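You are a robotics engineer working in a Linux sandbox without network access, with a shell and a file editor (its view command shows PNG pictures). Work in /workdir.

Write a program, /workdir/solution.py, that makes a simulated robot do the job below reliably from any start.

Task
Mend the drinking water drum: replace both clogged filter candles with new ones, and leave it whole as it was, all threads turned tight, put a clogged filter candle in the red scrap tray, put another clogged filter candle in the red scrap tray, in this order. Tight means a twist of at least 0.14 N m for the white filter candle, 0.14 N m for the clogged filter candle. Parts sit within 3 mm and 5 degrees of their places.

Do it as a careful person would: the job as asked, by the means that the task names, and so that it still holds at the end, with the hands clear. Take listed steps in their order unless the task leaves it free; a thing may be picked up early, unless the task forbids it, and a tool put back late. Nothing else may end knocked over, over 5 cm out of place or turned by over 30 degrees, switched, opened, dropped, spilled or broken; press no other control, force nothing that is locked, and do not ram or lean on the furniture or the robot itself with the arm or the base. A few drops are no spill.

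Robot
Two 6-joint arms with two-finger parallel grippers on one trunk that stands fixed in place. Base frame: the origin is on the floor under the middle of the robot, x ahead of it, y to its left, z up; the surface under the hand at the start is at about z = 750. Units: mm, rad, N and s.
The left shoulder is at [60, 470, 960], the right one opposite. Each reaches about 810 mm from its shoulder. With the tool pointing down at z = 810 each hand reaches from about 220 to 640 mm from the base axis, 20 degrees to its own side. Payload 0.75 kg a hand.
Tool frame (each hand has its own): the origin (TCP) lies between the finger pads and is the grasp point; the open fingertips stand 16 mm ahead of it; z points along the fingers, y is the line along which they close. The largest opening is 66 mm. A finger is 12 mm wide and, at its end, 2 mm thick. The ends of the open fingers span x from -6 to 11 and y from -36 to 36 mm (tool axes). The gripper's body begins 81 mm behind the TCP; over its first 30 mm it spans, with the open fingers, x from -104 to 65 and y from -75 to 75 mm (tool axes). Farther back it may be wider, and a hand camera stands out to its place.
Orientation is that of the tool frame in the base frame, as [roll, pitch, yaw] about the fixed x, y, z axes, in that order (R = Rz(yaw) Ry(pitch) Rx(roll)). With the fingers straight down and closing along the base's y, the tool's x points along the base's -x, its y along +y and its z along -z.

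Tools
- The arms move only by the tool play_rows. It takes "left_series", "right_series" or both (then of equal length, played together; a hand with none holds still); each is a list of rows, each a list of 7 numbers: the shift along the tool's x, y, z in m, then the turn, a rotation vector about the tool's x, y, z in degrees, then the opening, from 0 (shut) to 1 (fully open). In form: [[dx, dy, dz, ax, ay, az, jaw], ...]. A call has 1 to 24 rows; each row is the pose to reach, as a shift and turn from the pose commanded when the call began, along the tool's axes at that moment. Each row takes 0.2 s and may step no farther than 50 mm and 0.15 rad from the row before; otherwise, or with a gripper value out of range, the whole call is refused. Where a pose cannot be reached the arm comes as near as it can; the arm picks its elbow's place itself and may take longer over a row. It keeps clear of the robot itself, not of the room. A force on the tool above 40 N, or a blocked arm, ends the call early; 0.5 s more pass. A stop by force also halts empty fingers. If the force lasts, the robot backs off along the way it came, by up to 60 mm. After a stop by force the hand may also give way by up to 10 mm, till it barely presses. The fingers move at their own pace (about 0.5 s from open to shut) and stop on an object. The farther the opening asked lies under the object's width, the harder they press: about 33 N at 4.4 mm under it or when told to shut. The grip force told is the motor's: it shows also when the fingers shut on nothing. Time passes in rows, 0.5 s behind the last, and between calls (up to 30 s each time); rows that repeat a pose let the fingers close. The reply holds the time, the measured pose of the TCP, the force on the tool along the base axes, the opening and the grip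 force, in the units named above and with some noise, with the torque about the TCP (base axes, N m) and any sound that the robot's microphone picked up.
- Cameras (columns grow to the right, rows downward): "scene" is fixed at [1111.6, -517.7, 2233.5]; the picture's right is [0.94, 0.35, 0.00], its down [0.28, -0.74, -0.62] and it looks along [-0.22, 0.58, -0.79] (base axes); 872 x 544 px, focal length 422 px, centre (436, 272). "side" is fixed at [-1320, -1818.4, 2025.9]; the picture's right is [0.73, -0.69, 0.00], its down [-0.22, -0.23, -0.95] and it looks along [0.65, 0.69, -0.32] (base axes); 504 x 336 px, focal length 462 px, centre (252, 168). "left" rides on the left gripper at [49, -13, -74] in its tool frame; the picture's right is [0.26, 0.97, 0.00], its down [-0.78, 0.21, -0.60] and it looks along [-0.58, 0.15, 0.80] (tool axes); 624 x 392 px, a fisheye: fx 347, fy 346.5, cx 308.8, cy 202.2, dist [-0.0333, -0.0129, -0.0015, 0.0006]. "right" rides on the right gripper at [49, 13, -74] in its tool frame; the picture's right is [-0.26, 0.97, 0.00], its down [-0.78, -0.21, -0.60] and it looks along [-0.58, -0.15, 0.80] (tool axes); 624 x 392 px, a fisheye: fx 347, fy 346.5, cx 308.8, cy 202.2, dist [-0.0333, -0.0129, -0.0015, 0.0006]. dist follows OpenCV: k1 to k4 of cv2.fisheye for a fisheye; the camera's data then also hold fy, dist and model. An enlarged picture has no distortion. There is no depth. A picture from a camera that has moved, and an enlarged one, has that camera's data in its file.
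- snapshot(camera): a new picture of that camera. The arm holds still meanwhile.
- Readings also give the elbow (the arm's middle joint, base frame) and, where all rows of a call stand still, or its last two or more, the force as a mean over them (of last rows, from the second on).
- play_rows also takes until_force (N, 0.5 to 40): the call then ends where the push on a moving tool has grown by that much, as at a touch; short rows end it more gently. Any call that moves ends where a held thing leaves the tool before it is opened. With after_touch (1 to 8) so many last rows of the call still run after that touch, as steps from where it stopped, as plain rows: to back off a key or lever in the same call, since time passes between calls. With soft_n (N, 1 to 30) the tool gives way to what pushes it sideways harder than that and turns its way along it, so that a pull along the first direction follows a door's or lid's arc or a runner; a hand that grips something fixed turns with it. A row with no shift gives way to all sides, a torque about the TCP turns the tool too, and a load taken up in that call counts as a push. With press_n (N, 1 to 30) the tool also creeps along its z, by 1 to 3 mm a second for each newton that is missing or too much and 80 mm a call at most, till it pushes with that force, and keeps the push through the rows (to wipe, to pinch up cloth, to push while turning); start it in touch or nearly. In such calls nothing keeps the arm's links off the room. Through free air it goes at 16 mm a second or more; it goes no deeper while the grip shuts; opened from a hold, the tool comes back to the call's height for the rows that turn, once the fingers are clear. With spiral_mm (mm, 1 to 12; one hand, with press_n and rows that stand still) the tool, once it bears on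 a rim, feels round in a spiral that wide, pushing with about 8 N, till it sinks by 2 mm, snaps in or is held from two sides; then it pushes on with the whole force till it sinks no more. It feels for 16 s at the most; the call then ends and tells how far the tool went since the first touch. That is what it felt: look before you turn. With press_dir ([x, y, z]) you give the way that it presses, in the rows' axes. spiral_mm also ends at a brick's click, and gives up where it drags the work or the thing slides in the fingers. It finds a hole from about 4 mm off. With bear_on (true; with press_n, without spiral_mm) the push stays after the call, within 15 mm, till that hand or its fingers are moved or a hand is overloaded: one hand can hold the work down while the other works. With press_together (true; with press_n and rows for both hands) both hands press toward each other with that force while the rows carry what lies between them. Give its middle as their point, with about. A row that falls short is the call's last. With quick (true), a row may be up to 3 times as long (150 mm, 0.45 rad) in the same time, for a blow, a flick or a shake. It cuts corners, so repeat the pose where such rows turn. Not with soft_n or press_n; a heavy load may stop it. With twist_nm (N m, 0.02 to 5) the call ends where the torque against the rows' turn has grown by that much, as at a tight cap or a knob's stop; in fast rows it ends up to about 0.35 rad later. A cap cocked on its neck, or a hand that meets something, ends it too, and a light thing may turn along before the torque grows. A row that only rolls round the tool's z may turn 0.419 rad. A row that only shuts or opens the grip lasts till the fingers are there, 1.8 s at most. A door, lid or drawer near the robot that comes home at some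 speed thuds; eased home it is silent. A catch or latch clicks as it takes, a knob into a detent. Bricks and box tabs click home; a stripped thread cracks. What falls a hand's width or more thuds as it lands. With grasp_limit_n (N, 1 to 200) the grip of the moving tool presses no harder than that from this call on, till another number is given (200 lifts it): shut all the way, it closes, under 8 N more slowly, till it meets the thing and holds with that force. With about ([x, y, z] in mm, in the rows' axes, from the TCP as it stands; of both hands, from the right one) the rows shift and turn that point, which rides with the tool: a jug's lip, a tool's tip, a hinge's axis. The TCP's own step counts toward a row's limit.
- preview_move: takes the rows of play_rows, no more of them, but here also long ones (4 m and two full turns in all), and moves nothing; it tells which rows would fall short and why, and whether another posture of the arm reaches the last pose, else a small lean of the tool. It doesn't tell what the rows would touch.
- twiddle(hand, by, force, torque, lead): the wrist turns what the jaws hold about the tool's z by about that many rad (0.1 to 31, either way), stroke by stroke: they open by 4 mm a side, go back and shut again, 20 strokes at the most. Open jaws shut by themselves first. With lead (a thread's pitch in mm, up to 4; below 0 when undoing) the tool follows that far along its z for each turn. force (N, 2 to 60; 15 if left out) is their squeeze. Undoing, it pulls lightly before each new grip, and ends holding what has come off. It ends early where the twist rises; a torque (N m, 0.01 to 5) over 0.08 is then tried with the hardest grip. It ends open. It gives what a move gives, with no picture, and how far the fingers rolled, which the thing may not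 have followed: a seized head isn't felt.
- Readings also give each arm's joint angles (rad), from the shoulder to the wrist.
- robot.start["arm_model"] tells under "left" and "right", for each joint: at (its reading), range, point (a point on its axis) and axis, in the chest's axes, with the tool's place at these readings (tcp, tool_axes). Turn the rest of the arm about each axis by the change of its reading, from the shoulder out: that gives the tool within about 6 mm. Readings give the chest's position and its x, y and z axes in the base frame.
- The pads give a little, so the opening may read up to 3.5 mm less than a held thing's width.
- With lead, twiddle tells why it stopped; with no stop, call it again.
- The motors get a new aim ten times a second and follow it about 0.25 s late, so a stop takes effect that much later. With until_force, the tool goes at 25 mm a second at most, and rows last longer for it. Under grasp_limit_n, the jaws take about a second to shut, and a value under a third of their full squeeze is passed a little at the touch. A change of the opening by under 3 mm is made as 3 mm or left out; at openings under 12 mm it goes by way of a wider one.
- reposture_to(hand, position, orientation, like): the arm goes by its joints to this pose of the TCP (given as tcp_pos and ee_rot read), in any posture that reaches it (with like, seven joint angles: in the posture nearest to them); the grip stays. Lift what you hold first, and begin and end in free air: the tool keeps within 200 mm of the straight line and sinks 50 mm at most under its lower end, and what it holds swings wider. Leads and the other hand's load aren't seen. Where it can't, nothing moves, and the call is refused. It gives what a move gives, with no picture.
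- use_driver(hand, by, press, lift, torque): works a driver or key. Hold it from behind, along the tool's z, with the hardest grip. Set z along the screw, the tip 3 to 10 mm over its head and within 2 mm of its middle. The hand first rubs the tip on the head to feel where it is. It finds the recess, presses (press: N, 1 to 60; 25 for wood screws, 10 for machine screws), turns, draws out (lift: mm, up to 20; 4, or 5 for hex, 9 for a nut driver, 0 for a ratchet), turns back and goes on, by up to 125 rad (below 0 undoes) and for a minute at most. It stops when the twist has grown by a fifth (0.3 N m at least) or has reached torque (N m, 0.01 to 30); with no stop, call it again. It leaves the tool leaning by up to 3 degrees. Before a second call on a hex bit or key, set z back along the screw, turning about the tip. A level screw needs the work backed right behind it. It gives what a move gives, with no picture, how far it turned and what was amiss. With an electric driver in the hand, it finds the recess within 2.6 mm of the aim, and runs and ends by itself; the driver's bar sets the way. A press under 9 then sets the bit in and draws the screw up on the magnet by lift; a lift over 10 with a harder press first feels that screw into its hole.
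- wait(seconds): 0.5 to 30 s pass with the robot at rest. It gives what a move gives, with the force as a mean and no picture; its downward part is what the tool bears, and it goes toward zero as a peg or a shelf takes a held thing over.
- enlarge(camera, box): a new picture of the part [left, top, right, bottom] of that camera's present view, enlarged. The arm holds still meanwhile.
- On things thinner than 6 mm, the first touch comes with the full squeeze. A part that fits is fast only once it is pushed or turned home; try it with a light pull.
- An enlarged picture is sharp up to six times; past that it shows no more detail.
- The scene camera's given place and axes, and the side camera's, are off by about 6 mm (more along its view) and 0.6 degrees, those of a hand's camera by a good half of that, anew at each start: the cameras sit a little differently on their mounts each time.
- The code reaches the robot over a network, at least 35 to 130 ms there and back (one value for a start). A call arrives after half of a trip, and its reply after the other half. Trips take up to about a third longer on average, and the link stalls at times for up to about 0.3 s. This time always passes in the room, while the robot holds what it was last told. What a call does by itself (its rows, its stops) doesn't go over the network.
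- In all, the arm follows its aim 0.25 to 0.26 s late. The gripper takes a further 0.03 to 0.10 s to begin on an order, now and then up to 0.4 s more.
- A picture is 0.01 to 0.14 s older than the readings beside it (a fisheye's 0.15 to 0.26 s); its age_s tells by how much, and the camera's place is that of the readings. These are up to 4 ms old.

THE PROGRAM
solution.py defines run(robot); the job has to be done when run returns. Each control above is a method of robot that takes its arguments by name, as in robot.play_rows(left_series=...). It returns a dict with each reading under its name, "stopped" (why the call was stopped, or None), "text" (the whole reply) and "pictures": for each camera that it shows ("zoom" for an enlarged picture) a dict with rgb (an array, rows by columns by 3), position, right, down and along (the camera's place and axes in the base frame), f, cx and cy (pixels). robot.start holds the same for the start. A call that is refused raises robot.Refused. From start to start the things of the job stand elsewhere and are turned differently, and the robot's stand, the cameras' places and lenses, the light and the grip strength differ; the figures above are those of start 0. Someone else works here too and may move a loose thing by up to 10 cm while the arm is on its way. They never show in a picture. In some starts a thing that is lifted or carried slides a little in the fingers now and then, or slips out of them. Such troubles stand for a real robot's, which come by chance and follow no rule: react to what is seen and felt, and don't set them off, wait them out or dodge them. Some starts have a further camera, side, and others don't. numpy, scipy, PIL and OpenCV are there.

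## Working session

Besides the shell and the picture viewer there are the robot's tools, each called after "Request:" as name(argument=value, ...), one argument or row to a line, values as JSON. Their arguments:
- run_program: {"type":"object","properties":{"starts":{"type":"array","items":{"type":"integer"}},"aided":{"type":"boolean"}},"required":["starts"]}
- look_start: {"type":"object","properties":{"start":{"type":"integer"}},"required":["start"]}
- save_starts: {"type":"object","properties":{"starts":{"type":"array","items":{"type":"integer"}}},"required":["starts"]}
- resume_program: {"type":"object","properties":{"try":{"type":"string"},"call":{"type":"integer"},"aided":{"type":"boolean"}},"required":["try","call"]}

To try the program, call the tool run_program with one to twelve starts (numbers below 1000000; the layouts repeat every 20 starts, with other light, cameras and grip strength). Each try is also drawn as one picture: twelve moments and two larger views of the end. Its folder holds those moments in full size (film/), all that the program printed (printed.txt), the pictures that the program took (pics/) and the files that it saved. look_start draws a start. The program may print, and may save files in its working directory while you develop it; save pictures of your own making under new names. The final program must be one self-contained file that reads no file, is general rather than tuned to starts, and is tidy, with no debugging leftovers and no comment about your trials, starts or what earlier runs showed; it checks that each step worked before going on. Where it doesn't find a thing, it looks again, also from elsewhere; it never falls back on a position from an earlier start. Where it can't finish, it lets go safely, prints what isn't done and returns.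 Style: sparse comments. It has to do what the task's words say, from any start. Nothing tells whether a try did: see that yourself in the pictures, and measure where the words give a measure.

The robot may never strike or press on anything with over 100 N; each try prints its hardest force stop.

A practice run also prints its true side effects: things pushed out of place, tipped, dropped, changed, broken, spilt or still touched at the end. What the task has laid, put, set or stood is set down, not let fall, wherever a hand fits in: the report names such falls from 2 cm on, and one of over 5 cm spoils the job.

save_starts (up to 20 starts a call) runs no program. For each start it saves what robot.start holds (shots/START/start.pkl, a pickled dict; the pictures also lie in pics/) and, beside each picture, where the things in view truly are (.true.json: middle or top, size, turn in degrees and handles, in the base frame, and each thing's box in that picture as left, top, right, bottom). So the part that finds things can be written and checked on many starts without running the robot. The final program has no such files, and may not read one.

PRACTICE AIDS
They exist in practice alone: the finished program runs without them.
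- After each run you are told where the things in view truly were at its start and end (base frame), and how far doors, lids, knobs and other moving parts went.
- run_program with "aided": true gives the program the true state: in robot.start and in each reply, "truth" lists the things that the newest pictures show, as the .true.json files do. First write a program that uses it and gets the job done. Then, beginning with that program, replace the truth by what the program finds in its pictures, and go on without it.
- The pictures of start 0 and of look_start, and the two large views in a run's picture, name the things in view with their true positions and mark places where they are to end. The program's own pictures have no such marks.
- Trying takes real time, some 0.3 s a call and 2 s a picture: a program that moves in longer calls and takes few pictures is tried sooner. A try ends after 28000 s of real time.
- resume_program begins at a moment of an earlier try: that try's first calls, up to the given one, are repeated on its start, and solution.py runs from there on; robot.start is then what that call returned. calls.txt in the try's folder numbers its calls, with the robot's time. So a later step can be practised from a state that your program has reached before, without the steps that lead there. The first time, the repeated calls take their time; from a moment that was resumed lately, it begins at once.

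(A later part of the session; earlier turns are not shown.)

Request:
run_program(
  starts=[5,19,10,11,0,1,2,7,12,6],
  aided=true,
)

```text
start 5: the program ran to its end; ended at 1075 s after 419 calls; force stops 2, the hardest at 42 N; side effects: wf new0 on the floor; picture: runs/031_start5/film.png
truly, at the start (base frame, mm): drum lid middle [480.0, 350.0, 930.0], turned -90.0 degrees; white filter candle middle [385.0, -95.0, 826.0], turned -90.0 degrees; white filter candle middle [385.0, -185.0, 826.0], turned -90.0 degrees; scrap top [523.0, -135.0, 763.0], turned -90.0 degrees; red scrap tray middle [523.0, -135.0, 786.0], turned -90.0 degrees; filter drum middle [480.0, 350.0, 838.0], turned -90.0 degrees
truly, at the end (base frame, mm): drum lid middle [480.0, 350.0, 930.0], turned -90.0 degrees; white filter candle middle [443.0, -101.0, 25.0], turned 5.0 degrees; white filter candle middle [476.0, -176.0, 825.0], turned -104.0 degrees; scrap top [536.0, -137.0, 763.0], turned -89.0 degrees; red scrap tray middle [536.0, -137.0, 786.0], turned -89.0 degrees; filter board middle [615.0, 150.0, 762.0], turned -90.0 degrees; filter leaflet middle [796.0, 144.0, 892.0], turned -90.0 degrees
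Trouble: the right hand cannot reach its goal.
Trouble: the new candle has slid deep between the fingers.
Trouble: the new candle has slid deep between the fingers.
Trouble: the right arm was stopped.
Trouble: the new candle was not seen at its place.
Trouble: the new candle was not seen at its place.
Trouble: the new candle was not seen at its place.
Trouble: the new candle was not seen at its place.
Trouble: the new candle cannot be found.
Trouble: the new candle cannot be found.
Trouble: the new candle cannot be found.
Trouble: the new candle has slid deep between the fingers.
Trouble: the new candle was not seen at its place.
Trouble: the new candle was not seen at its place.
e 1812, in attempt
    step(*arguments)
    ~~~~^^^^^^^^^^^^
  File "solution.py", line 1921, in logged
    if DEV['troubles']>DEV.get('most',9): raise RuntimeError('too many troubles')
                                          ^^^^^^^^^^^^^^^^^^^^^^^^^^^^^^^^^^^^^^^
RuntimeError: too many troubles

start 19: the program ran to its end; ended at 514 s after 233 calls; force stops 0; side effects: none; picture: runs/031_start19/film.png
truly, at the start (base frame, mm): drum lid middle [530.0, 350.0, 930.0], turned -90.0 degrees; white filter candle middle [435.0, -95.0, 826.0], turned -90.0 degrees; white filter candle middle [435.0, -185.0, 826.0], turned -90.0 degrees; scrap top [573.0, -135.0, 763.0], turned -90.0 degrees; red scrap tray middle [573.0, -135.0, 786.0], turned -90.0 degrees
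truly, at the end (base frame, mm): drum lid middle [530.0, 350.0, 930.0], turned -90.0 degrees; white filter candle middle [535.0, 71.0, 784.0], turned 102.0 degrees; white filter candle middle [584.0, -140.0, 788.0], turned 122.0 degrees; scrap top [579.0, -135.0, 763.0], turned -90.0 degrees
Trouble: the new candle has slid in the fingers.
Trouble: the right hand has no place for the new candle.
Trouble: the right hand has no place for the new candle.
Trouble: the right hand has no place for the new candle.
Trouble: the right hand has no place for the new candle.
Trouble: the right hand has no place for the new candle.
Trouble: the right hand has no place for the new candle.
Trouble: the right hand has no place for the new candle.
Trouble: the right hand has no place for the new candle.
Trouble: the right hand has no place for the new candle.
Trouble: the right hand has no place for the new candle.
Trouble: the new candle has slid deep between the fingers.
Trouble: the new candle slipped out of the right hand.

start 10: the program ran to its end; ended at 645 s after 282 calls; force stops 0; side effects: none; picture: runs/031_start10/film.png
truly, at the start (base frame, mm): drum lid middle [530.0, 150.0, 930.0], turned -90.0 degrees; white filter candle middle [435.0, -295.0, 826.0], turned -90.0 degrees; white filter candle middle [435.0, -385.0, 826.0], turned -90.0 degrees; scrap top [573.0, -335.0, 763.0], turned -90.0 degrees
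truly, at the end (base frame, mm): drum lid middle [530.0, 150.0, 930.0], turned -90.0 degrees; white filter candle middle [591.0, -300.0, 787.0], turned 89.0 degrees; white filter candle middle [572.0, -378.0, 788.0], turned 83.0 degrees; scrap top [573.0, -333.0, 763.0], turned -91.0 degrees
Trouble: the new candle slipped out of the right hand.
Trouble: the new candle has slid deep between the fingers.
Trouble: the new candle has slid in the fingers.

start 11: the program ran to its end; ended at 705 s after 304 calls; force stops 3, the hardest at 40 N; side effects: none; picture: runs/031_start11/film.png
truly, at the start (base frame, mm): drum lid middle [480.0, 200.0, 930.0], turned -90.0 degrees; white filter candle middle [385.0, -245.0, 826.0], turned -90.0 degrees; white filter candle middle [385.0, -335.0, 826.0], turned -90.0 degrees; scrap top [523.0, -285.0, 763.0], turned -90.0 degrees; filter drum middle [480.0, 200.0, 838.0], turned -90.0 degrees; red scrap tray middle [523.0, -285.0, 786.0], turned -90.0 degrees; filter board middle [615.0, 0.0, 762.0], turned -90.0 degrees
truly, at the end (base frame, mm): drum lid middle [480.0, 202.0, 930.0], turned -89.0 degrees; white filter candle middle [548.0, -213.0, 788.0], turned 91.0 degrees; white filter candle middle [531.0, -299.0, 788.0], turned -98.0 degrees; scrap top [539.0, -250.0, 763.0], turned -86.0 degrees
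Trouble: the new candle has slid in the fingers.
Trouble: the new candle has slid in the fingers.
Trouble: the right arm was stopped.
Trouble: the right arm was stopped.

start 0: the program ran to its end; ended at 1500 s after 555 calls; force stops 0; side effects: none; picture: runs/031_start0/film.png
truly, at the start (base frame, mm): drum lid middle [430.0, 250.0, 930.0], turned -90.0 degrees; white filter candle middle [335.0, -195.0, 826.0], turned -90.0 degrees; white filter candle middle [335.0, -285.0, 826.0], turned -90.0 degrees; scrap top [473.0, -235.0, 763.0], turned -90.0 degrees; filter drum middle [430.0, 250.0, 838.0], turned -90.0 degrees; red scrap tray middle [473.0, -235.0, 786.0], turned -90.0 degrees; filter board middle [565.0, 50.0, 762.0], turned -90.0 degrees
truly, at the end (base frame, mm): drum lid middle [430.0, 250.0, 930.0], turned -90.0 degrees; white filter candle middle [404.0, 25.0, 783.0], turned 123.0 degrees; white filter candle middle [507.0, -51.0, 783.0], turned 136.0 degrees; scrap top [474.0, -425.0, 459.0], turned -44.0 degrees; filter board middle [565.0, 50.0, 762.0], turned -90.0 degrees; filter drum middle [430.0, 250.0, 838.0], turned -90.0 degrees
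Trouble: the new candle has slid in the fingers.
Trouble: the red scrap tray was not seen at its place.
Trouble: the red scrap tray cannot be found.
Trouble: the red scrap tray cannot be found.
Trouble: the red scrap tray cannot be found.
Trouble: the red scrap tray cannot be found.
Trouble: the red scrap tray cannot be found.
Trouble: the red scrap tray cannot be found.
Trouble: the red scrap tray cannot be found.
Trouble: the red scrap tray cannot be found.
Trouble: the new candle has slid in the fingers.
Trouble: the red scrap tray cannot be found.
Trouble: the red scrap tray cannot be found.
Trouble: the red scrap tray cannot be found.
e 1812, in attempt
    step(*arguments)
    ~~~~^^^^^^^^^^^^
  File "solution.py", line 1921, in logged
    if DEV['troubles']>DEV.get('most',9): raise RuntimeError('too many troubles')
                                          ^^^^^^^^^^^^^^^^^^^^^^^^^^^^^^^^^^^^^^^
RuntimeError: too many troubles

start 1: the program ran to its end; ended at 1219 s after 459 calls; force stops 1, the hardest at 40 N; side effects: none; picture: runs/031_start1/film.png
truly, at the start (base frame, mm): drum lid middle [430.0, 150.0, 930.0], turned -90.0 degrees; white filter candle middle [335.0, -295.0, 826.0], turned -90.0 degrees; white filter candle middle [335.0, -385.0, 826.0], turned -90.0 degrees; scrap top [473.0, -335.0, 763.0], turned -90.0 degrees; red scrap tray middle [473.0, -335.0, 786.0], turned -90.0 degrees; filter drum middle [430.0, 150.0, 838.0], turned -90.0 degrees; filter board middle [565.0, -50.0, 762.0], turned -90.0 degrees
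truly, at the end (base frame, mm): drum lid middle [429.0, 153.0, 930.0], turned -90.0 degrees; white filter candle middle [468.0, -75.0, 784.0], turned 133.0 degrees; white filter candle middle [497.0, -683.0, 480.0], turned -121.0 degrees; scrap top [476.0, -426.0, 459.0], turned -88.0 degrees
Trouble: the new candle has slid in the fingers.
Trouble: the new candle has slid deep between the fingers.
Trouble: the right arm was stopped.
Trouble: the new candle has slid in the fingers.
Trouble: the red scrap tray was not seen at its place.
Trouble: the red scrap tray cannot be found.
Trouble: the red scrap tray cannot be found.
Trouble: the red scrap tray cannot be found.
Trouble: the red scrap tray cannot be found.
Trouble: the red scrap tray cannot be found.
Trouble: the red scrap tray cannot be found.
Trouble: the red scrap tray cannot be found.
Trouble: the red scrap tray cannot be found.

start 2: the program ran to its end; ended at 528 s after 256 calls; force stops 1, the hardest at 40 N; side effects: none; picture: runs/031_start2/film.png
truly, at the start (base frame, mm): drum lid middle [530.0, 250.0, 930.0], turned -90.0 degrees; white filter candle middle [435.0, -195.0, 826.0], turned -90.0 degrees; white filter candle middle [435.0, -285.0, 826.0], turned -90.0 degrees; scrap top [573.0, -235.0, 763.0], turned -90.0 degrees; filter drum middle [530.0, 250.0, 838.0], turned -90.0 degrees; red scrap tray middle [573.0, -235.0, 786.0], turned -90.0 degrees
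truly, at the end (base frame, mm): drum lid middle [530.0, 250.0, 930.0], turned -90.0 degrees; white filter candle middle [484.0, 67.0, 784.0], turned 138.0 degrees; white filter candle middle [594.0, -171.0, 788.0], turned 175.0 degrees; scrap top [604.0, -136.0, 763.0], turned -89.0 degrees; filter board middle [665.0, 50.0, 762.0], turned -90.0 degrees; filter drum middle [530.0, 250.0, 838.0], turned -90.0 degrees; red scrap tray middle [604.0, -136.0, 786.0], turned -89.0 degrees; filter leaflet middle [846.0, 44.0, 892.0], turned -90.0 degrees
Trouble: the new candle has slid in the fingers.
Trouble: the new candle has slid in the fingers.
Trouble: the new candle was not seen at its place.
Trouble: the new candle has slid in the fingers.
Trouble: the right hand has no place for the new candle.
Trouble: the right hand has no place for the new candle.
Trouble: the right hand has no place for the new candle.
Trouble: the right hand has no place for the new candle.
Trouble: the right hand has no place for the new candle.
Trouble: the right hand has no place for the new candle.
Trouble: the right hand has no place for the new candle.
Trouble: the right hand has no place for the new candle.
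Trouble: the right hand has no place for the new candle.
Trouble: the right hand has no place for the new candle.
e 1812, in attempt
    step(*arguments)
    ~~~~^^^^^^^^^^^^
  File "solution.py", line 1921, in logged
    if DEV['troubles']>DEV.get('most',9): raise RuntimeError('too many troubles')
                                          ^^^^^^^^^^^^^^^^^^^^^^^^^^^^^^^^^^^^^^^
RuntimeError: too many troubles

start 7: the program ran to its end; ended at 1299 s after 526 calls; force stops 1, the hardest at 40 N; side effects: none; picture: runs/031_start7/film.png
truly, at the start (base frame, mm): drum lid middle [430.0, 350.0, 930.0], turned -90.0 degrees; white filter candle middle [335.0, -95.0, 826.0], turned -90.0 degrees; white filter candle middle [335.0, -185.0, 826.0], turned -90.0 degrees; scrap top [473.0, -135.0, 763.0], turned -90.0 degrees; red scrap tray middle [473.0, -135.0, 786.0], turned -90.0 degrees; filter drum middle [430.0, 350.0, 838.0], turned -90.0 degrees
truly, at the end (base frame, mm): drum lid middle [430.0, 350.0, 930.0], turned -90.0 degrees; white filter candle middle [331.0, 103.0, 783.0], turned 156.0 degrees; white filter candle middle [503.0, -131.0, 784.0], turned 170.0 degrees; filter board middle [565.0, 150.0, 762.0], turned -90.0 degrees; filter drum middle [430.0, 350.0, 838.0], turned -90.0 degrees
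Trouble: the new candle has slid in the fingers.
Trouble: the right arm was stopped.
Trouble: the new candle has slid in the fingers.
Trouble: the red scrap tray was not seen at its place.
Trouble: the red scrap tray cannot be found.
Trouble: the red scrap tray cannot be found.
Trouble: the red scrap tray cannot be found.
Trouble: the red scrap tray cannot be found.
Trouble: the red scrap tray cannot be found.
Trouble: the red scrap tray cannot be found.
Trouble: the red scrap tray cannot be found.
Trouble: the red scrap tray cannot be found.
Trouble: the new candle was not seen at its place.
Trouble: the red scrap tray cannot be found.
e 1812, in attempt
    step(*arguments)
    ~~~~^^^^^^^^^^^^
  File "solution.py", line 1921, in logged
    if DEV['troubles']>DEV.get('most',9): raise RuntimeError('too many troubles')
                                          ^^^^^^^^^^^^^^^^^^^^^^^^^^^^^^^^^^^^^^^
RuntimeError: too many troubles

start 12: the program ran to its end; ended at 549 s after 263 calls; force stops 2, the hardest at 40 N; side effects: none; picture: runs/031_start12/film.png
truly, at the start (base frame, mm): drum lid middle [530.0, 300.0, 930.0], turned -90.0 degrees; white filter candle middle [435.0, -145.0, 826.0], turned -90.0 degrees; white filter candle middle [435.0, -235.0, 826.0], turned -90.0 degrees; scrap top [573.0, -185.0, 763.0], turned -90.0 degrees; red scrap tray middle [573.0, -185.0, 786.0], turned -90.0 degrees
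truly, at the end (base frame, mm): drum lid middle [530.0, 300.0, 930.0], turned -90.0 degrees; white filter candle middle [573.0, -144.0, 787.0], turned 79.0 degrees; white filter candle middle [578.0, -238.0, 788.0], turned 93.0 degrees; scrap top [563.0, -188.0, 763.0], turned -90.0 degrees
Trouble: the new candle has slid in the fingers.
Trouble: the new candle has slid in the fingers.
Trouble: the right arm was stopped.
Trouble: the right arm was stopped.

start 6: the program ran to its end; ended at 906 s after 178 calls; force stops 0; side effects: wf new1 is still touched; picture: runs/031_start6/film.png
truly, at the start (base frame, mm): drum lid middle [430.0, 200.0, 930.0], turned -90.0 degrees; white filter candle middle [335.0, -245.0, 826.0], turned -90.0 degrees; white filter candle middle [335.0, -335.0, 826.0], turned -90.0 degrees; scrap top [473.0, -285.0, 763.0], turned -90.0 degrees; filter drum middle [430.0, 200.0, 838.0], turned -90.0 degrees; filter board middle [565.0, 0.0, 762.0], turned -90.0 degrees; red scrap tray middle [473.0, -285.0, 786.0], turned -90.0 degrees
truly, at the end (base frame, mm): drum lid middle [430.0, 200.0, 930.0], turned -90.0 degrees; white filter candle middle [335.0, -245.0, 826.0], turned -90.0 degrees; white filter candle middle [490.0, -248.0, 988.0], turned -103.0 degrees; filter board middle [565.0, 0.0, 762.0], turned -90.0 degrees; filter leaflet middle [746.0, -6.0, 892.0], turned -90.0 degrees
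Trouble: the new candle has slid in the fingers.
Trouble: the red scrap tray was not seen at its place.
Trouble: the new candle has slid deep between the fingers.
Trouble: the right hand has no place for the new candle.
Trouble: the right hand has no place for the new candle.
Trouble: the right hand has no place for the new candle.
Trouble: the right hand has no place for the new candle.
Trouble: the right hand has no place for the new candle.
Trouble: the right hand has no place for the new candle.
Trouble: the right hand has no place for the new candle.
Trouble: the right hand has no place for the new candle.
Trouble: the right hand has no place for the new candle.
Trouble: the right hand has no place for the new candle.
Trouble: the right hand has no place for the new candle.
e 1812, in attempt
    step(*arguments)
    ~~~~^^^^^^^^^^^^
  File "solution.py", line 1921, in logged
    if DEV['troubles']>DEV.get('most',9): raise RuntimeError('too many troubles')
                                          ^^^^^^^^^^^^^^^^^^^^^^^^^^^^^^^^^^^^^^^
RuntimeError: too many troubles
```

```bash
cd /workdir; cp -r src old/src_ctx12b; cd w; cat > s.sh <<'E'
#!/bin/bash
# s.sh RUN : condensed log
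grep -v "^#.*\(close_on\|look_at\|anchor\|release\.\|park\.\)" ../runs/$1/log.txt | sed -n '/== aside/,$p' | sed 's/stops so far: [0-9]*, the hardest at [0-9]* N//; s/drum\[[^ ]* //; s/DRUM[^ ]*//; s/filt[^ ]*//; s/ q \[[^]]*\]//; s/ tw [-0-9.]*//' | grep -v "close_on.see" | cut -c1-${2:-170}
E
chmod +x s.sh; ./s.sh 031_start0 | grep -v "^     plan" | sed -n '18,110p'
```

```text
     track new0 0.86/133 [428.5  24.  856.7] tilt 88.5 err [-0.5  4.   0.7] moved [-0. -0.  0.] 
#63 t202.4 lower.move r 5 [434.6, 31.3, 789.8] F [2.6, 3.5, 3.9] w 43.6
#64 t203.4 lower.move r 2 [438.6, 32.5, 791.8] F [-13.3, -17.3, 4.0] w 43.6
#65 t205.2 lower.move r 6 [439.7, 34.5, 779.3] F [3.2, 3.1, 5.9] w 43.6
#71 SNAP r lay.see whit[335,-195,826]y-90t0 whit[434,27,783]y145t92  red[473,-235,786]y-90t0 
     track new0 0.87/138 [434.3  30.3 784. ] tilt 88.2 err [0.3 3.3 1. ] moved [ 1.7  4.5 -0.2] 
== again [] try 0 t211.8
#72 t214.8 go.go r 9 [423.9, 13.7, 849.4] F [-9.6, -14.3, 0.6] w 65.9
     track new0 0.87/126 [433.1  31.1 784. ] tilt 88.3 err [-0.9  4.1  1. ] moved [-1.1  0.7  0. ] 
     track new0 0.88/150 [434.3  30.3 784.2] tilt 88.3 err [0.3 3.3 1.2] moved [ 1.2 -0.8  0.3] 
   COLLAR 104 blind False
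#78 t221.3 hold.grip r 2 [440.6, 35.8, 780.5] F [-3.3, -3.0, 3.6] w 65.9
#79 t222.9 hold.move r 5 [457.9, 59.0, 783.8] F [-19.9, -28.2, 1.5] w 65.9
#80 t224.1 hold.grip r 2 [458.4, 59.5, 783.4] F [15.9, 22.5, 6.0] w 50.4
#81 t226.3 pick_up.move r 7 [459.4, 61.3, 847.9] F [2.8, 5.1, -7.3] w 50.4
#82 SNAP r take.pick_up whit[335,-195,826]y-90t0 whit[436,28,848]y145t92   red[473,-235,786]y-90t0 jar[900,50,861]y102t0 plas[900,50,808]y102t0
     track new0 0.32/158 [450.8  54.6 850.9] tilt 86.2 err [14.8 26.6  2.9] moved [-2.8 -0.9 -1.9] UNSURE
     find new0 0.89/144 [433.3  32.  848.9] tilt 87.7 err [-2.7  4.   0.9]
#83 SNAP r aside.lay whit[335,-195,826]y-90t0 whit[437,29,854]y148t94   red[473,-235,786]y-90t0 jar[900,50,861]y102t0 plas[900,50,808]y102t0
     track new0 0.91/144 [433.3  32.  848. ] tilt 86.6 err [-3.7  3.  -6. ] moved [ 0.  0. -1.] 
     way_down seat [104.  73.] to 70
#84 t261.8 lay.go r 8 [461.3, 61.7, 859.2] F [-6.4, -11.1, -4.7] w 50.8
#85 t263.2 lay.go r 4 [461.0, 61.4, 859.5] F [-10.6, -15.1, -6.0] w 50.4
   SWUNG w 50.4
#86 t267.9 go.go r 20 [377.9, -55.3, 955.5] F [13.2, 18.4, 0.4] w 50.4
#87 SNAP r aside.lay whit[335,-195,826]y-90t0 whit[363,-75,918]y-162t151 red[473,-235,786]y-90t0  
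     track new0 0.22/146 [353.7 -88.3 948.3] tilt 88.9 err [ -9.3 -13.3  30.3] moved [ 2.7 -3.8 -7.7] UNSURE
     find new0 0.85/126 [361.6 -71.  918.8] tilt 28.9 err [-1.4  4.   0.8]
#88 t284.4 tip.move r 7 [399.9, -28.3, 868.2] F [-10.9, -13.4, 0.6] w 50.4
#89 t285.5 tip.move r 2 [404.4, -22.9, 876.0] F [-0.7, -2.8, -9.1] w 50.4
#90 t287.1 tip.move r 4 [401.3, -22.6, 858.4] F [4.7, 4.8, 7.1] w 50.4
#91 t288.5 tip.move r 4 [411.2, -8.5, 849.7] F [-11.5, -17.7, 1.0] w 50.4
#92 t289.9 tip.move r 4 [420.3, 3.9, 837.9] F [-11.5, -16.5, 2.8] w 50.4
#93 t291.4 tip.move r 4 [425.3, 14.0, 821.9] F [-10.7, -13.0, 5.5] w 50.4
#94 t292.8 tip.move r 4 [427.7, 17.6, 800.6] F [-11.2, -13.9, 4.3] w 50.4
#95 t293.8 lower.move r 2 [431.4, 17.9, 794.4] F [-12.1, -15.2, 3.4] w 50.4
#96 t294.8 lower.move r 2 [433.1, 15.9, 793.9] F [14.2, 21.1, -5.0] w 50.4
#97 t295.8 lower.move r 2 [430.1, 15.2, 792.7] F [13.5, 18.1, -7.8] w 50.4
#98 t297.7 lower.move r 6 [429.8, 14.9, 783.6] F [-7.9, -11.2, 16.6] w 50.4
#104 SNAP r lay.see whit[335,-195,826]y-90t0 whit[407,-16,783]y145t92 red[473,-235,786]y-90t0  
     track new0 0.87/113 [407.8 -13.8 784.2] tilt 88.6 err [0.8 2.2 1.2] moved [5.  5.5 0.1] 
== scrap ['new0'] try 0 t305.2
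#105 t309.0 go.go r 13 [467.5, -237.5, 981.4] F [-1.8, -1.0, -8.2] w 65.9
     find tray 0.84/124 [ 472.8 -231.4  784.7] tilt 1.1 yaw 0.8 err [-0.2  3.6 -1.3]
     track tray 0.82/124 [ 472.8 -231.2  784.9] tilt 0.4 yaw 0.8 err [-0.2  3.8 -1.1] moved [ 0.1  0.5 -1.1] 
#107 t313.6 go.go r 14 [399.5, -26.3, 854.0] F [4.2, 4.7, 5.5] w 65.9
     track new0 0.89/121 [406.6 -12.1 783.5] tilt 88.2 err [-0.4  3.9  0.5] moved [-1.3  1.8 -0.7] 
     track new0 0.90/149 [407.  -12.3 783.2] tilt 88.1 err [-0.   3.7  0.2] moved [ 0.5 -0.2 -0.4] 
   COLLAR 103 blind True
#113 t321.0 hold.grip r 2 [412.6, -6.5, 779.2] F [6.7, 7.9, 0.0] w 65.9
#114 t322.6 hold.move r 5 [433.0, 15.9, 784.2] F [-15.1, -19.9, 2.5] w 65.9
#115 t323.8 hold.grip r 2 [433.5, 15.7, 784.3] F [-15.5, -19.1, 3.2] w 50.4
#116 t325.9 pick_up.move r 7 [433.7, 13.7, 837.0] F [1.2, 2.4, -7.7] w 50.4
#117 SNAP r take.pick_up whit[335,-195,826]y-90t0 whit[408,-19,838]y142t91  red[473,-235,786]y-90t0 
#118 SNAP r scrap.lay whit[335,-195,826]y-90t0 whit[408,-19,838]y142t91  red[473,-235,786]y-90t0 
     way_down seat [73. 72.] to 72
#119 t328.1 go.move r 4 [436.2, 15.2, 908.1] F [-1.2, -4.3, -9.9] w 50.4
#120 t330.4 lay.go r 8 [436.3, 16.2, 911.1] F [12.8, 17.7, -2.4] w 50.8
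#121 t331.8 lay.go r 4 [436.4, 16.2, 911.6] F [6.3, 9.7, -6.4] w 50.4
   SWUNG w 50.4
#122 t337.4 go.go r 24 [476.7, -182.4, 877.2] F [13.2, 9.9, -4.8] w 50.4
#123 t340.6 go.go r 13 [464.9, -279.2, 871.8] F [16.0, 7.0, -5.4] w 50.4 heard: thud
#124 SNAP r scrap.lay whit[335,-195,826]y-90t0 whit[466,-276,824]y-33t171  red[474,-425,483]y-44t0
     track new0 0.12/141 [ 466.8 -277.9  875.5] tilt 84.4 err [ 0.8 -1.9 51.5] moved [-7.5 -2.4 -0.2] UNSURE
     find new0 0.88/131 [ 466.8 -274.   824.1] tilt 7.9 err [0.8 2.  0.1]
!! TROUBLE the new candle has slid in the fingers ['scrap', 'lay']
#125 t355.6 recover.move r 3 [465.0, -279.1, 881.4] F [-5.5, -2.0, -9.8] w 50.4
== scrap ['new0'] try 1 t355.6
#126 SNAP r scrap.lay whit[335,-195,826]y-90t0 whit[465,-277,834]y-34t171  red[474,-425,482]y-44t0
     track new0 0.88/130 [ 466.8 -274.2  833.6] tilt 8.2 err [ 1.8  2.8 -0.4] moved [ 0. -0. -0.] 
     way_down seat [113. 170.] to 70
#127 t362.3 go.go r 24 [453.5, -282.8, 956.0] F [16.8, 8.4, -0.2] w 50.4
#128 t366.3 go.go r 17 [429.5, -286.5, 1006.6] F [12.7, 8.5, 2.5] w 50.4
#129 t368.1 go.go r 6 [433.1, -285.6, 951.4] F [-12.1, -5.4, -3.7] w 50.4
#130 SNAP r scrap.lay whit[335,-195,826]y-90t0 whit[432,-287,902]y156t170
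     track new0 0.83/132 [ 433.7 -283.4  902.3] tilt 10.5 err [1.7 3.6 0.3] moved [ 0.1 -0.1 -0.1] 
#131 SNAP r lay.see whit[335,-195,826]y-90t0 whit[432,-287,902]y156t170
     track tray 0.17/52 [ 473.  -250.6  787. ] tilt 0.2 yaw 0.9 moved [  0.3 -19.1   1. ] UNSURE
!! TROUBLE the red scrap tray was not seen at its place ['scrap', 'lay', 'see']
#132 t369.8 recover.move r 3 [434.0, -284.9, 963.2] F [-0.9, 0.3, -12.0] w 50.4
== scrap ['new0'] try 2 t369.8
#133 SNAP r lay_aside.lay whit[335,-195,826]y-90t0 whit[435,-286,918]y158t170
     track new0 0.83/132 [ 435.5 -282.1  917.8] tilt 10.6 err [ 0.5  3.9 -0.2] moved [-0. -0.  0.] 
     way_down seat [113. 171.] to 70
#134 t386.8 go.go r 14 [462.5, -80.1, 942.5] F [-15.1, -16.8, -4.9] w 50.4
#135 SNAP r lay_aside.lay whit[335,-195,826]y-90t0 whit[463,-82,895]y-170t170  
     track new0 0.75/132 [463.6 -79.  895.2] tilt 9.8 err [0.6 3.  0.2] moved [-0.  -0.  -0.1] 
#136 t388.6 tip.move r 5 [454.3, -84.5, 890.1] F [4.1, 2.6, 5.4] w 50.4
#137 t390.1 tip.move r 4 [457.0, -82.8, 872.2] F [4.2, 3.4, 4.2] w 50.4
#138 t391.5 tip.move r 4 [470.7, -69.3, 870.8] F [-15.7, -17.1, -2.3] w 50.4
#139 t392.9 tip.move r 4 [487.8, -58.8, 869.8] F [-18.4, -15.6, -0.4] w 50.4
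#140 t394.3 tip.move r 4 [502.7, -43.5, 870.5] F [-15.9, -16.6, 4.2] w 50.4
#141 t395.9 tip.move r 5 [516.8, -29.9, 869.0] F [-11.4, -12.2, 10.5] w 50.4
```

```bash
cd /workdir/w; for s in 5 19 10 11 0 1 2 7 12 6; do echo "=== $s"; grep -E "COLLAR|SWUNG|way_down seat|TROUBLE|== (again|scrap|aside).*try 0" ../runs/031_start$s/log.txt | uniq | sed "s/\['.*'\(.*\)', '\(.*\)', '\(.*\)'\]/[\1 \2 \3]/; s/!! TROUBLE the/!!/; s/ try 0.*//; s/^ *//" | head -26 | cut -c1-80 | tr '\n' ';' ; echo; done
```

```text
=== 5
== aside [];way_down seat [72. 59.] to 59;== again [];COLLAR 105 blind False;way_down seat [104.  66.] to 70;SWUNG w 50.4;!! right hand cannot reach its goal [lay tip move];way_down seat [114. 113.] to 70;== scrap ['new0'];COLLAR 105 blind False;way_down seat [107.  71.] to 70;!! new candle has slid deep between the fingers [play ended check_loads];way_down seat [73. 84.] to 84;way_down seat [75. 94.] to 94;!! new candle has slid deep between the fingers [play ended check_loads];way_down seat [61. 36.] to 70;!! right arm was stopped [follow play ended];way_down seat [61. 36.] to 70;!! new candle was not seen at its place ['scrap', 'lay', 'see'];!! new candle was not seen at its place [pick_up close_on see];!! new candle cannot be found ['scrap', 'seek'];== aside [];way_down seat [69. 60.] to 60;== again [];COLLAR 106 blind False;!! new candle has slid deep between the fingers [play ended check_loads];
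=== 19
== aside [];way_down seat [72. 59.] to 59;== again [];COLLAR 108 blind False;way_down seat [110.  62.] to 70;SWUNG w 50.4;== scrap ['new0'];== aside [];COLLAR 103 blind False;way_down seat [98. 56.] to 70;SWUNG w 49.6;== again [];COLLAR 102 blind True;way_down seat [72. 60.] to 60;SWUNG w 50.7;!! new candle has slid in the fingers ['again', 'aside', 'lay'];way_down seat [123. 140.] to 70;== scrap ['new1'];COLLAR 109 blind True;!! right hand has no place for the new candle [lay wrapped way_down];!! new candle has slid deep between the fingers [play ended check_loads];!! new candle slipped out of the right hand [anchor ended check_loads];
=== 10
== aside [];way_down seat [72. 58.] to 58;== again [];COLLAR 101 blind True;!! new candle slipped out of the right hand [play ended check_loads];way_down seat [73. 72.] to 72;SWUNG w 44.4;== scrap ['new0'];COLLAR 108 blind True;way_down seat [73. 72.] to 72;!! new candle has slid deep between the fingers [play ended check_loads];way_down seat [ 69. 125.] to 125;== aside [];way_down seat [73. 58.] to 58;== again [];COLLAR 101 blind False;way_down seat [109. 136.] to 70;SWUNG w 50.3;== scrap ['new1'];COLLAR 99 blind False;way_down seat [98. 71.] to 70;SWUNG w 50.5;!! new candle has slid in the fingers ['scrap', 'lay'];way_down seat [116. 174.] to 70;
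=== 11
== aside [];way_down seat [72. 60.] to 60;== again [];COLLAR 100 blind True;way_down seat [71. 72.] to 72;SWUNG w 50.3;!! new candle has slid in the fingers ['again', 'aside', 'lay'];way_down seat [107. 126.] to 70;== scrap ['new0'];COLLAR 99 blind False;way_down seat [100.  73.] to 70;SWUNG w 50.7;!! new candle has slid in the fingers ['scrap', 'lay'];way_down seat [115. 178.] to 70;!! right arm was stopped [follow play ended];way_down seat [ 68. 139.] to 119;== aside [];way_down seat [72. 59.] to 59;== again [];COLLAR 103 blind False;way_down seat [105.  66.] to 70;SWUNG w 50.7;== scrap ['new1'];COLLAR 103 blind False;way_down seat [98. 73.] to 70;SWUNG w 48.8;
=== 0
== aside [];way_down seat [73. 60.] to 60;== again [];COLLAR 104 blind False;way_down seat [104.  73.] to 70;SWUNG w 50.4;== scrap ['new0'];COLLAR 103 blind True;way_down seat [73. 72.] to 72;SWUNG w 50.4;!! new candle has slid in the fingers ['scrap', 'lay'];way_down seat [113. 170.] to 70;!! red scrap tray was not seen at its place ['scrap', 'lay', 'see'];way_down seat [113. 171.] to 70;!! red scrap tray cannot be found ['scrap', 'seek'];== aside [];way_down seat [73. 59.] to 59;== again [];COLLAR 104 blind False;way_down seat [72. 60.] to 60;SWUNG w 50.4;!! new candle has slid in the fingers ['again', 'aside', 'lay'];way_down seat [122. 153.] to 70;== scrap ['new1'];!! red scrap tray cannot be found ['scrap', 'seek'];
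=== 1
== aside [];way_down seat [72. 60.] to 60;== again [];COLLAR 108 blind False;way_down seat [73. 72.] to 72;SWUNG w 49.5;!! new candle has slid in the fingers ['again', 'aside', 'lay'];way_down seat [114. 120.] to 70;== scrap ['new0'];COLLAR 107 blind True;way_down seat [73. 72.] to 72;!! new candle has slid deep between the fingers [play ended check_loads];way_down seat [  64. -102.] to -102;== aside [];way_down seat [72. 58.] to 58;== again [];COLLAR 106 blind False;way_down seat [109. 170.] to 70;SWUNG w 49.1;!! right arm was stopped [follow play ended];way_down seat [103. 125.] to 70;== scrap ['new1'];COLLAR 100 blind True;way_down seat [71. 72.] to 72;SWUNG w 48.6;!! new candle has slid in the fingers ['scrap', 'lay'];
=== 2
== aside [];way_down seat [72. 55.] to 55;== again [];COLLAR 106 blind False;way_down seat [76. 67.] to 67;SWUNG w 50.3;!! new candle has slid in the fingers ['again', 'aside', 'lay'];way_down seat [112. 119.] to 70;== scrap ['new0'];COLLAR 103 blind True;way_down seat [73. 72.] to 72;SWUNG w 50.3;!! new candle has slid in the fingers ['scrap', 'lay'];way_down seat [112. 178.] to 70;!! new candle was not seen at its place ['scrap', 'lay', 'see'];== aside [];way_down seat [74. 59.] to 59;== again [];COLLAR 101 blind True;way_down seat [73. 60.] to 60;SWUNG w 50.3;!! new candle has slid in the fingers ['again', 'aside', 'lay'];way_down seat [109. 109.] to 70;== scrap ['new1'];COLLAR 107 blind True;!! right hand has no place for the new candle [lay wrapped way_down];
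=== 7
== aside [];way_down seat [72. 59.] to 59;== again [];COLLAR 104 blind False;way_down seat [107.  67.] to 70;SWUNG w 50.4;!! new candle has slid in the fingers ['again', 'aside', 'lay'];way_down seat [126. 160.] to 70;!! right arm was stopped [follow play ended];way_down seat [123. 101.] to 70;== scrap ['new0'];COLLAR 100 blind True;way_down seat [74. 72.] to 72;SWUNG w 50.4;!! new candle has slid in the fingers ['scrap', 'lay'];way_down seat [118. 172.] to 70;!! red scrap tray was not seen at its place ['scrap', 'lay', 'see'];way_down seat [117. 172.] to 70;!! red scrap tray cannot be found ['scrap', 'seek'];== aside [];way_down seat [72. 59.] to 59;== again [];COLLAR 100 blind True;way_down seat [71. 60.] to 60;SWUNG w 50.4;!! new candle was not seen at its place [aside lay see];
=== 12
== aside [];way_down seat [73. 60.] to 60;== again [];COLLAR 107 blind True;way_down seat [71. 66.] to 66;SWUNG w 50.2;!! new candle has slid in the fingers ['again', 'aside', 'lay'];way_down seat [114. 113.] to 70;== scrap ['new0'];COLLAR 99 blind True;way_down seat [73. 72.] to 72;SWUNG w 48.3;!! new candle has slid in the fingers ['scrap', 'lay'];way_down seat [108. 169.] to 70;!! right arm was stopped [follow play ended];way_down seat [105. 104.] to 70;!! right arm was stopped [follow play ended];way_down seat [105.  74.] to 70;== aside [];way_down seat [44. 59.] to 59;== again [];COLLAR 104 blind False;way_down seat [70. 60.] to 60;== scrap ['new1'];COLLAR 107 blind False;way_down seat [72. 60.] to 60;
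=== 6
== aside [];way_down seat [74. 59.] to 59;== again [];COLLAR 108 blind False;way_down seat [109.  76.] to 70;SWUNG w 50.3;== scrap ['new0'];COLLAR 107 blind False;way_down seat [73. 72.] to 72;SWUNG w 50.7;!! new candle has slid in the fingers ['scrap', 'lay'];way_down seat [117. 180.] to 70;!! red scrap tray was not seen at its place ['scrap', 'lay', 'see'];way_down seat [117. 180.] to 70;!! new candle has slid deep between the fingers [play ended check_loads];!! right hand has no place for the new candle [lay wrapped way_down];== aside [];!! right hand has no place for the new candle [lay wrapped way_down];
```

```bash
cd /workdir/w; f() { ./s.sh $1 150 | grep -v "^     plan\|UNSURE" | awk -v n=$2 '/way_down seat/{k++} k>=n && k<n+'$3 | grep -v "^#.*\(hold\.\|pick_up\.\|go\.go\|recover\)" | sed 's/SNAP r //; s/err .*//' | head -$4; }; echo == 11; f 031_start11 5 2 42; echo == 12; f 031_start12 5 2 40
```

```text
== 11
     way_down seat [115. 178.] to 70
#143 scrap.lay whit[385,-245,826]y-90t0 whit[489,-328,907]y113t163 red[523,-285,786]y-90t0
     track new0 0.77/124 [ 487.4 -327.3  906.9] tilt 17.3 
#144 lay.see whit[385,-245,826]y-90t0 whit[489,-328,907]y113t163 red[523,-285,786]y-90t0
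     track tray 0.84/51 [ 520.8 -286.1  787.2] tilt 0.1 yaw -0.3 
#145 t384.0 tip.move r 6 [457.8, -332.8, 895.6] F [2.5, -0.2, 4.1] w 50.7
#146 t385.4 tip.move r 4 [460.2, -335.6, 880.7] F [0.8, 0.3, 3.8] w 50.7
#147 t386.8 tip.move r 4 [475.8, -329.9, 881.5] F [-12.4, -3.7, -1.9] w 50.7
#148 t388.1 tip.move r 4 [496.2, -328.7, 878.8] F [-12.5, -3.2, -1.1] w 50.7
#149 t389.5 tip.move r 4 [515.4, -324.9, 876.4] F [-13.7, -4.0, 0.2] w 50.7
#150 t390.9 tip.move r 4 [536.3, -319.3, 876.3] F [-12.8, -4.0, 8.7] w 50.7
#151 t392.5 tip.move r 5 [554.0, -314.9, 875.8] F [-14.0, -3.2, 18.4] w 50.7
#152 t394.3 tip.move r 6 [572.0, -311.7, 876.5] F [-15.1, -3.2, 26.9] w 50.7
#153 t396.7 tip.move r 9 [588.5, -307.8, 875.6] F [-17.8, -4.9, 30.0] w 50.7
#154 t400.2 tip.move r 12 [591.2, -310.0, 842.4] F [1.9, 0.4, 27.4] w 45.6
#155 t401.8 lower.move r 5 [591.1, -309.6, 842.4] F [0.8, -1.3, 31.2] w 45.6
#156 t403.3 lower.move r 5 [587.0, -307.9, 829.1] F [-1.9, 0.8, -3.7] w 45.6  stopped in row 5 (right hand): the force on the tool passed its limit at
!! TROUBLE the right arm was stopped ['scrap', 'lay', 'lower', 'move', 'follow', 'play', 'ended']
== scrap ['new0'] try 2 t404.5
#158 scrap.lay whit[385,-245,826]y-90t0 whit[584,-307,852]y114t167 red[545,-276,786]y-89t0 
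     find new0 0.56/110 [ 583.9 -307.2  851.9] tilt 15.2 
     way_down seat [ 68. 139.] to 119
#163 scrap.lay whit[385,-245,826]y-90t0 whit[522,-337,870]y-96t114 red[545,-276,786]y-89t0 
     track new0 0.90/109 [ 520.7 -338.2  871.1] tilt 66.1 
#164 lay.see whit[385,-245,826]y-90t0 whit[522,-337,870]y-96t114 red[545,-276,786]y-89t0 
     track tray 0.86/80 [ 542.5 -278.2  787.9] tilt 0.5 yaw 1.0 
#165 t433.2 tip.move r 5 [539.6, -329.9, 817.1] F [-11.3, -4.6, 3.0] w 45.6 
#166 t434.6 tip.move r 4 [540.9, -328.5, 799.2] F [-0.7, -0.2, 3.6] w 45.6 
#167 t435.7 tip.move r 3 [541.1, -325.8, 793.5] F [0.2, 1.1, 6.5] w 45.6 
#168 t437.5 lower.move r 6 [541.9, -325.6, 784.8] F [-1.3, 1.8, 11.0] w 45.6 
#174 lay.see whit[385,-245,826]y-91t0 whit[547,-324,787]y-101t92 red[554,-274,786]y-88t0 
     track new0 0.82/128 [ 546.7 -326.3  789.4] tilt 88.6 
== aside [] try 0 t444.2
     track new1 0.81/120 [ 382.3 -246.8  826.5] tilt 0.4 
     track new1 0.81/141 [ 382.1 -246.8  826.6] tilt 0.4 
#192 take.pick_up whit[383,-247,882]y-90t2 whit[547,-324,787]y-101t92 red[554,-274,786]y-88t0
     track new1 0.75/135 [ 380.1 -248.6  882.1] tilt 1.7 
#193 aside.lay whit[383,-247,883]y-90t2 whit[547,-324,787]y-101t92 red[554,-274,786]y-88t0
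     track new1 0.75/135 [ 380.2 -248.5  883. ] tilt 1.6 
== 12
     way_down seat [108. 169.] to 70
#140 scrap.lay whit[435,-145,826]y-90t0 whit[525,-236,906]y113t171 red[574,-190,786]y-90t0
     track new0 0.85/133 [ 529.3 -231.1  907.2] tilt 8.6 
#141 lay.see whit[435,-145,826]y-90t0 whit[525,-236,906]y113t171 red[574,-190,786]y-90t0
     track tray 0.83/50 [ 574.5 -185.3  788.2] tilt 0.1 yaw 0.4 
#142 t348.7 tip.move r 5 [528.8, -250.5, 887.9] F [3.3, 2.3, 3.7] w 48.3
#143 t350.1 tip.move r 4 [526.6, -250.6, 871.3] F [2.5, 1.2, 5.2] w 48.3
#144 t351.5 tip.move r 4 [543.9, -245.0, 869.2] F [-15.9, -7.8, -1.6] w 48.3
#145 t352.9 tip.move r 4 [560.6, -241.5, 867.7] F [-18.2, -7.2, 0.3] w 48.3
#146 t354.3 tip.move r 4 [580.2, -236.2, 867.7] F [-17.1, -7.3, 7.1] w 48.3
#147 t355.9 tip.move r 5 [598.9, -232.3, 866.9] F [-14.7, -6.9, 12.0] w 48.3
#148 t357.7 tip.move r 6 [614.5, -229.8, 864.8] F [-12.6, -7.2, 16.8] w 48.3
#149 t359.9 tip.move r 8 [628.8, -227.0, 861.1] F [-15.3, -7.6, 22.0] w 47.9
#150 t362.5 tip.move r 10 [628.5, -226.5, 828.5] F [-12.8, -7.5, 16.1] w 47.1
#151 t363.9 lower.move r 4 [628.5, -226.0, 828.5] F [-16.2, -7.5, 22.8] w 47.1
#152 t365.3 lower.move r 4 [629.1, -225.2, 828.5] F [8.7, 3.8, 2.3] w 47.1  stopped in row 4 (right hand): the force on the tool passed its limit at 4
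!! TROUBLE the right arm was stopped ['scrap', 'lay', 'lower', 'move', 'follow', 'play', 'ended']
== scrap ['new0'] try 2 t366.6
#154 scrap.lay whit[435,-145,826]y-90t0 whit[593,-226,828]y108t128 red[552,-192,786]y-90t0 
     find new0 0.89/127 [ 596.5 -220.1  829.4] tilt 51.8 
     way_down seat [105. 104.] to 70
#158 scrap.lay whit[435,-145,826]y-90t0 whit[503,-253,929]y107t123 red[552,-192,786]y-90t0
     track new0 0.91/129 [ 506.  -246.1  930. ] tilt 56.8 
#159 t388.2 tip.move r 10 [606.6, -235.0, 843.1] F [-18.9, -8.6, 0.6] w 47.1 
#160 t389.6 tip.move r 4 [608.6, -236.5, 823.7] F [3.7, 0.7, 3.2] w 47.1 
#161 t391.2 tip.move r 5 [621.6, -231.1, 809.6] F [-18.7, -8.4, 5.5] w 47.1 
#162 t392.4 lower.move r 3 [623.2, -230.6, 803.7] F [-1.9, 0.5, 12.0] w 47.1 
#163 t393.4 lower.move r 2 [626.4, -229.5, 803.5] F [-19.9, -8.1, 14.5] w 47.1 
#164 t394.4 lower.move r 2 [626.4, -229.8, 803.5] F [-12.8, -4.5, 19.6] w 47.1 
#165 t395.7 lower.move r 2 [618.1, -232.9, 778.9] F [5.1, 2.6, 1.1] w 47.1  stopped in row 2 (right hand): the force on the tool passed its limit at 4
!! TROUBLE the right arm was stopped ['scrap', 'lay', 'lower', 'move', 'follow', 'play', 'ended']
== scrap ['new0'] try 3 t396.9
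#167 scrap.lay whit[435,-145,826]y-90t0 whit[577,-233,804]y101t92 red[561,-189,786]y-90t0  chai[730,-401,459]y179t0
     track new0 0.94/137 [ 580.4 -226.4  805.3] tilt 87.2 
```

```bash
cd /workdir/w; f() { ./s.sh $1 150 | grep -v "^     plan\|UNSURE" | awk -v n=$2 '/way_down seat/{k++} k>=n && k<n+'$3 | grep -v "^#.*\(hold\.\|pick_up\.\|recover\)" | sed 's/SNAP r //; s/err .*//' | head -$4; }; echo == 2; f 031_start2 4 2 36; echo == 10; f 031_start10 7 2 36
```

```text
== 2
     way_down seat [73. 72.] to 72
#123 t333.0 go.move r 4 [504.3, -4.0, 913.7] F [0.1, -0.9, -10.0] w 50.3
#124 t335.4 lay.go r 8 [504.4, -3.6, 915.4] F [21.2, 22.0, -1.4] w 51.1
#125 t336.8 lay.go r 4 [504.3, -3.8, 917.7] F [-1.7, -2.0, -8.3] w 50.3
   SWUNG w 50.3
#126 t340.6 go.go r 16 [592.3, -251.5, 940.7] F [18.6, 6.8, -1.6] w 50.3
#127 t342.2 go.go r 5 [585.7, -249.7, 873.8] F [-3.0, -1.0, 6.0] w 50.3
#128 scrap.lay whit[435,-195,826]y-90t0 whit[598,-248,825]y-158t158 red[573,-235,786]y-90t0 
     find new0 0.86/129 [ 591.9 -250.6  825.8] tilt 22.5 
!! TROUBLE the new candle has slid in the fingers ['scrap', 'lay']
== scrap ['new0'] try 1 t357.6
#130 scrap.lay whit[435,-195,826]y-90t0 whit[596,-250,830]y-158t159 red[573,-235,786]y-90t0 
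     track new0 0.86/129 [ 589.9 -252.5  830.9] tilt 21.2 
     way_down seat [112. 178.] to 70
#131 t360.7 go.go r 7 [554.0, -279.2, 984.9] F [14.5, 5.7, -3.3] w 50.3
#132 t362.7 go.go r 7 [584.1, -294.7, 951.0] F [-15.4, -1.9, -2.9] w 50.3
#133 scrap.lay whit[435,-195,826]y-90t0 whit[596,-288,902]y-147t156 red[573,-235,786]y-90t0 
     track new0 0.85/129 [ 587.9 -289.8  902.4] tilt 24.1 
#134 t364.6 tip.move r 6 [558.1, -315.5, 893.5] F [18.2, 3.2, -4.4] w 50.3
#135 t365.9 tip.move r 4 [557.7, -316.6, 872.7] F [1.6, 0.3, 5.4] w 50.3
#136 t367.3 tip.move r 4 [561.2, -296.6, 877.1] F [-12.5, -3.1, -0.2] w 50.3
#137 t368.7 tip.move r 4 [559.2, -277.5, 874.8] F [-13.2, -4.8, 0.6] w 50.3
#138 t370.0 tip.move r 4 [564.4, -259.1, 873.0] F [-13.8, -6.1, 4.1] w 50.3
#139 t371.4 tip.move r 4 [571.4, -243.6, 872.4] F [-12.0, -8.0, 8.3] w 50.3
#140 t372.9 tip.move r 5 [579.7, -227.5, 871.5] F [-11.4, -8.8, 15.2] w 50.3
#141 t374.9 tip.move r 7 [586.7, -216.8, 870.5] F [-14.2, -10.0, 22.3] w 50.3
#142 t377.1 tip.move r 8 [582.4, -207.8, 822.7] F [-10.5, -5.0, 4.2] w 50.3
#143 t378.7 tip.move r 5 [585.4, -203.4, 803.5] F [-12.3, -6.1, 5.3] w 50.3
#144 t379.6 lower.move r 2 [589.5, -203.1, 801.5] F [-14.4, -4.0, 6.1] w 50.3
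#145 t380.6 lower.move r 2 [590.2, -204.0, 801.3] F [6.9, 4.5, 9.9] w 50.3
#146 t381.6 lower.move r 2 [589.7, -204.8, 801.0] F [8.5, 5.6, 14.1] w 50.3
#147 t382.7 lower.move r 2 [588.6, -205.3, 800.7] F [-1.9, 2.5, 18.3] w 50.3
#148 t383.6 lower.move r 2 [588.9, -205.9, 800.7] F [4.5, 4.6, 22.4] w 50.3
#149 t384.6 lower.move r 2 [589.0, -206.2, 800.5] F [-5.2, 1.7, 26.1] w 50.3
#150 t386.9 lower.move r 8 [593.9, -204.9, 800.7] F [-6.9, -2.3, 1.3] w 50.3  stopped in row 8 (right hand): the force on the tool passed its limit at
#156 lay.see whit[435,-195,826]y-90t0 whit[594,-171,788]y175t92 red[604,-136,786]y-89t0 
== 10
     way_down seat [98. 71.] to 70
#250 t581.0 go.move r 4 [523.9, -38.8, 912.8] F [-3.1, -2.1, -10.2] w 50.5
#251 t583.2 lay.go r 8 [524.6, -38.6, 916.0] F [-2.0, -1.2, -7.8] w 50.8
#252 t584.6 lay.go r 4 [524.7, -38.3, 916.7] F [17.4, 18.6, -0.6] w 50.5
   SWUNG w 50.5
#253 t588.5 go.go r 16 [535.4, -287.9, 954.0] F [17.9, 10.0, -0.5] w 50.5
#254 scrap.lay whit[545,-289,903]y46t167 whit[570,-380,787]y85t92 red[574,-334,786]y-90t0 
     find new1 0.76/133 [ 546.7 -287.1  903.8] tilt 13.0 
!! TROUBLE the new candle has slid in the fingers ['scrap', 'lay']
== scrap ['new1'] try 1 t603.5
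#256 scrap.lay whit[542,-289,912]y47t168 whit[570,-380,787]y85t92 red[574,-334,786]y-90t0 
     track new1 0.76/133 [ 544.8 -289.3  913.4] tilt 12.5 
     way_down seat [116. 174.] to 70
#257 t606.0 go.go r 6 [532.4, -302.8, 959.1] F [18.2, 7.8, -0.5] w 50.5
#258 scrap.lay whit[542,-302,909]y57t167 whit[570,-380,787]y85t92 red[574,-334,786]y-90t0 
     track new1 0.75/133 [ 545.  -302.   909.6] tilt 13.1 
#259 lay.see whit[542,-302,909]y57t167 whit[570,-380,787]y85t92 red[574,-334,786]y-90t0 
     track tray 0.74/48 [ 577.  -334.6  785.4] tilt 0.1 yaw -0.4 
#260 t608.1 tip.move r 6 [511.9, -299.9, 896.0] F [2.9, 1.9, 4.1] w 50.5
#261 t609.5 tip.move r 4 [510.7, -298.3, 876.4] F [2.1, 2.3, 5.5] w 50.5
#262 t610.9 tip.move r 4 [532.0, -301.8, 880.6] F [-15.9, -5.9, -1.6] w 50.5
#263 t612.3 tip.move r 4 [550.8, -300.9, 878.8] F [-16.5, -5.0, -1.8] w 50.5
#264 t613.7 tip.move r 4 [569.4, -300.8, 876.0] F [-17.9, -5.3, 0.5] w 50.5
#265 t615.1 tip.move r 4 [589.1, -300.5, 875.5] F [-17.7, -5.3, 4.9] w 50.5
#266 t616.7 tip.move r 5 [606.7, -299.7, 876.2] F [-14.1, -3.6, 14.9] w 50.5
#267 t618.5 tip.move r 6 [626.4, -299.3, 874.1] F [-12.6, -5.3, 19.9] w 50.5
#268 t620.7 tip.move r 8 [640.5, -298.5, 871.3] F [-11.7, -4.3, 24.2] w 50.5
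#269 t623.3 tip.move r 10 [650.7, -297.2, 865.8] F [-9.3, -6.3, 28.5] w 50.5
#270 t625.1 lower.move r 6 [650.4, -297.0, 865.2] F [4.3, -3.4, 32.9] w 50.5
#271 t626.9 lower.move r 6 [612.5, -297.1, 779.9] F [3.1, 0.7, 14.7] w 44.2
#272 t628.3 lower.move r 4 [628.8, -302.9, 794.8] F [-1.5, 0.9, -7.1] w 44.2
#273 t629.3 lower.move r 2 [623.7, -301.3, 794.3] F [21.5, 5.8, -8.7] w 44.2
#274 t630.3 lower.move r 2 [626.7, -300.6, 797.5] F [-0.9, -1.2, -8.8] w 44.2
#275 t632.3 lower.move r 7 [628.1, -299.2, 779.6] F [-5.7, -0.1, 17.5] w 44.2
#281 lay.see whit[591,-300,787]y89t92 whit[572,-378,788]y83t92 red[573,-333,786]y-91t0 
     track new1 0.86/120 [ 594.2 -301.9  788.7] tilt 87.4 
```

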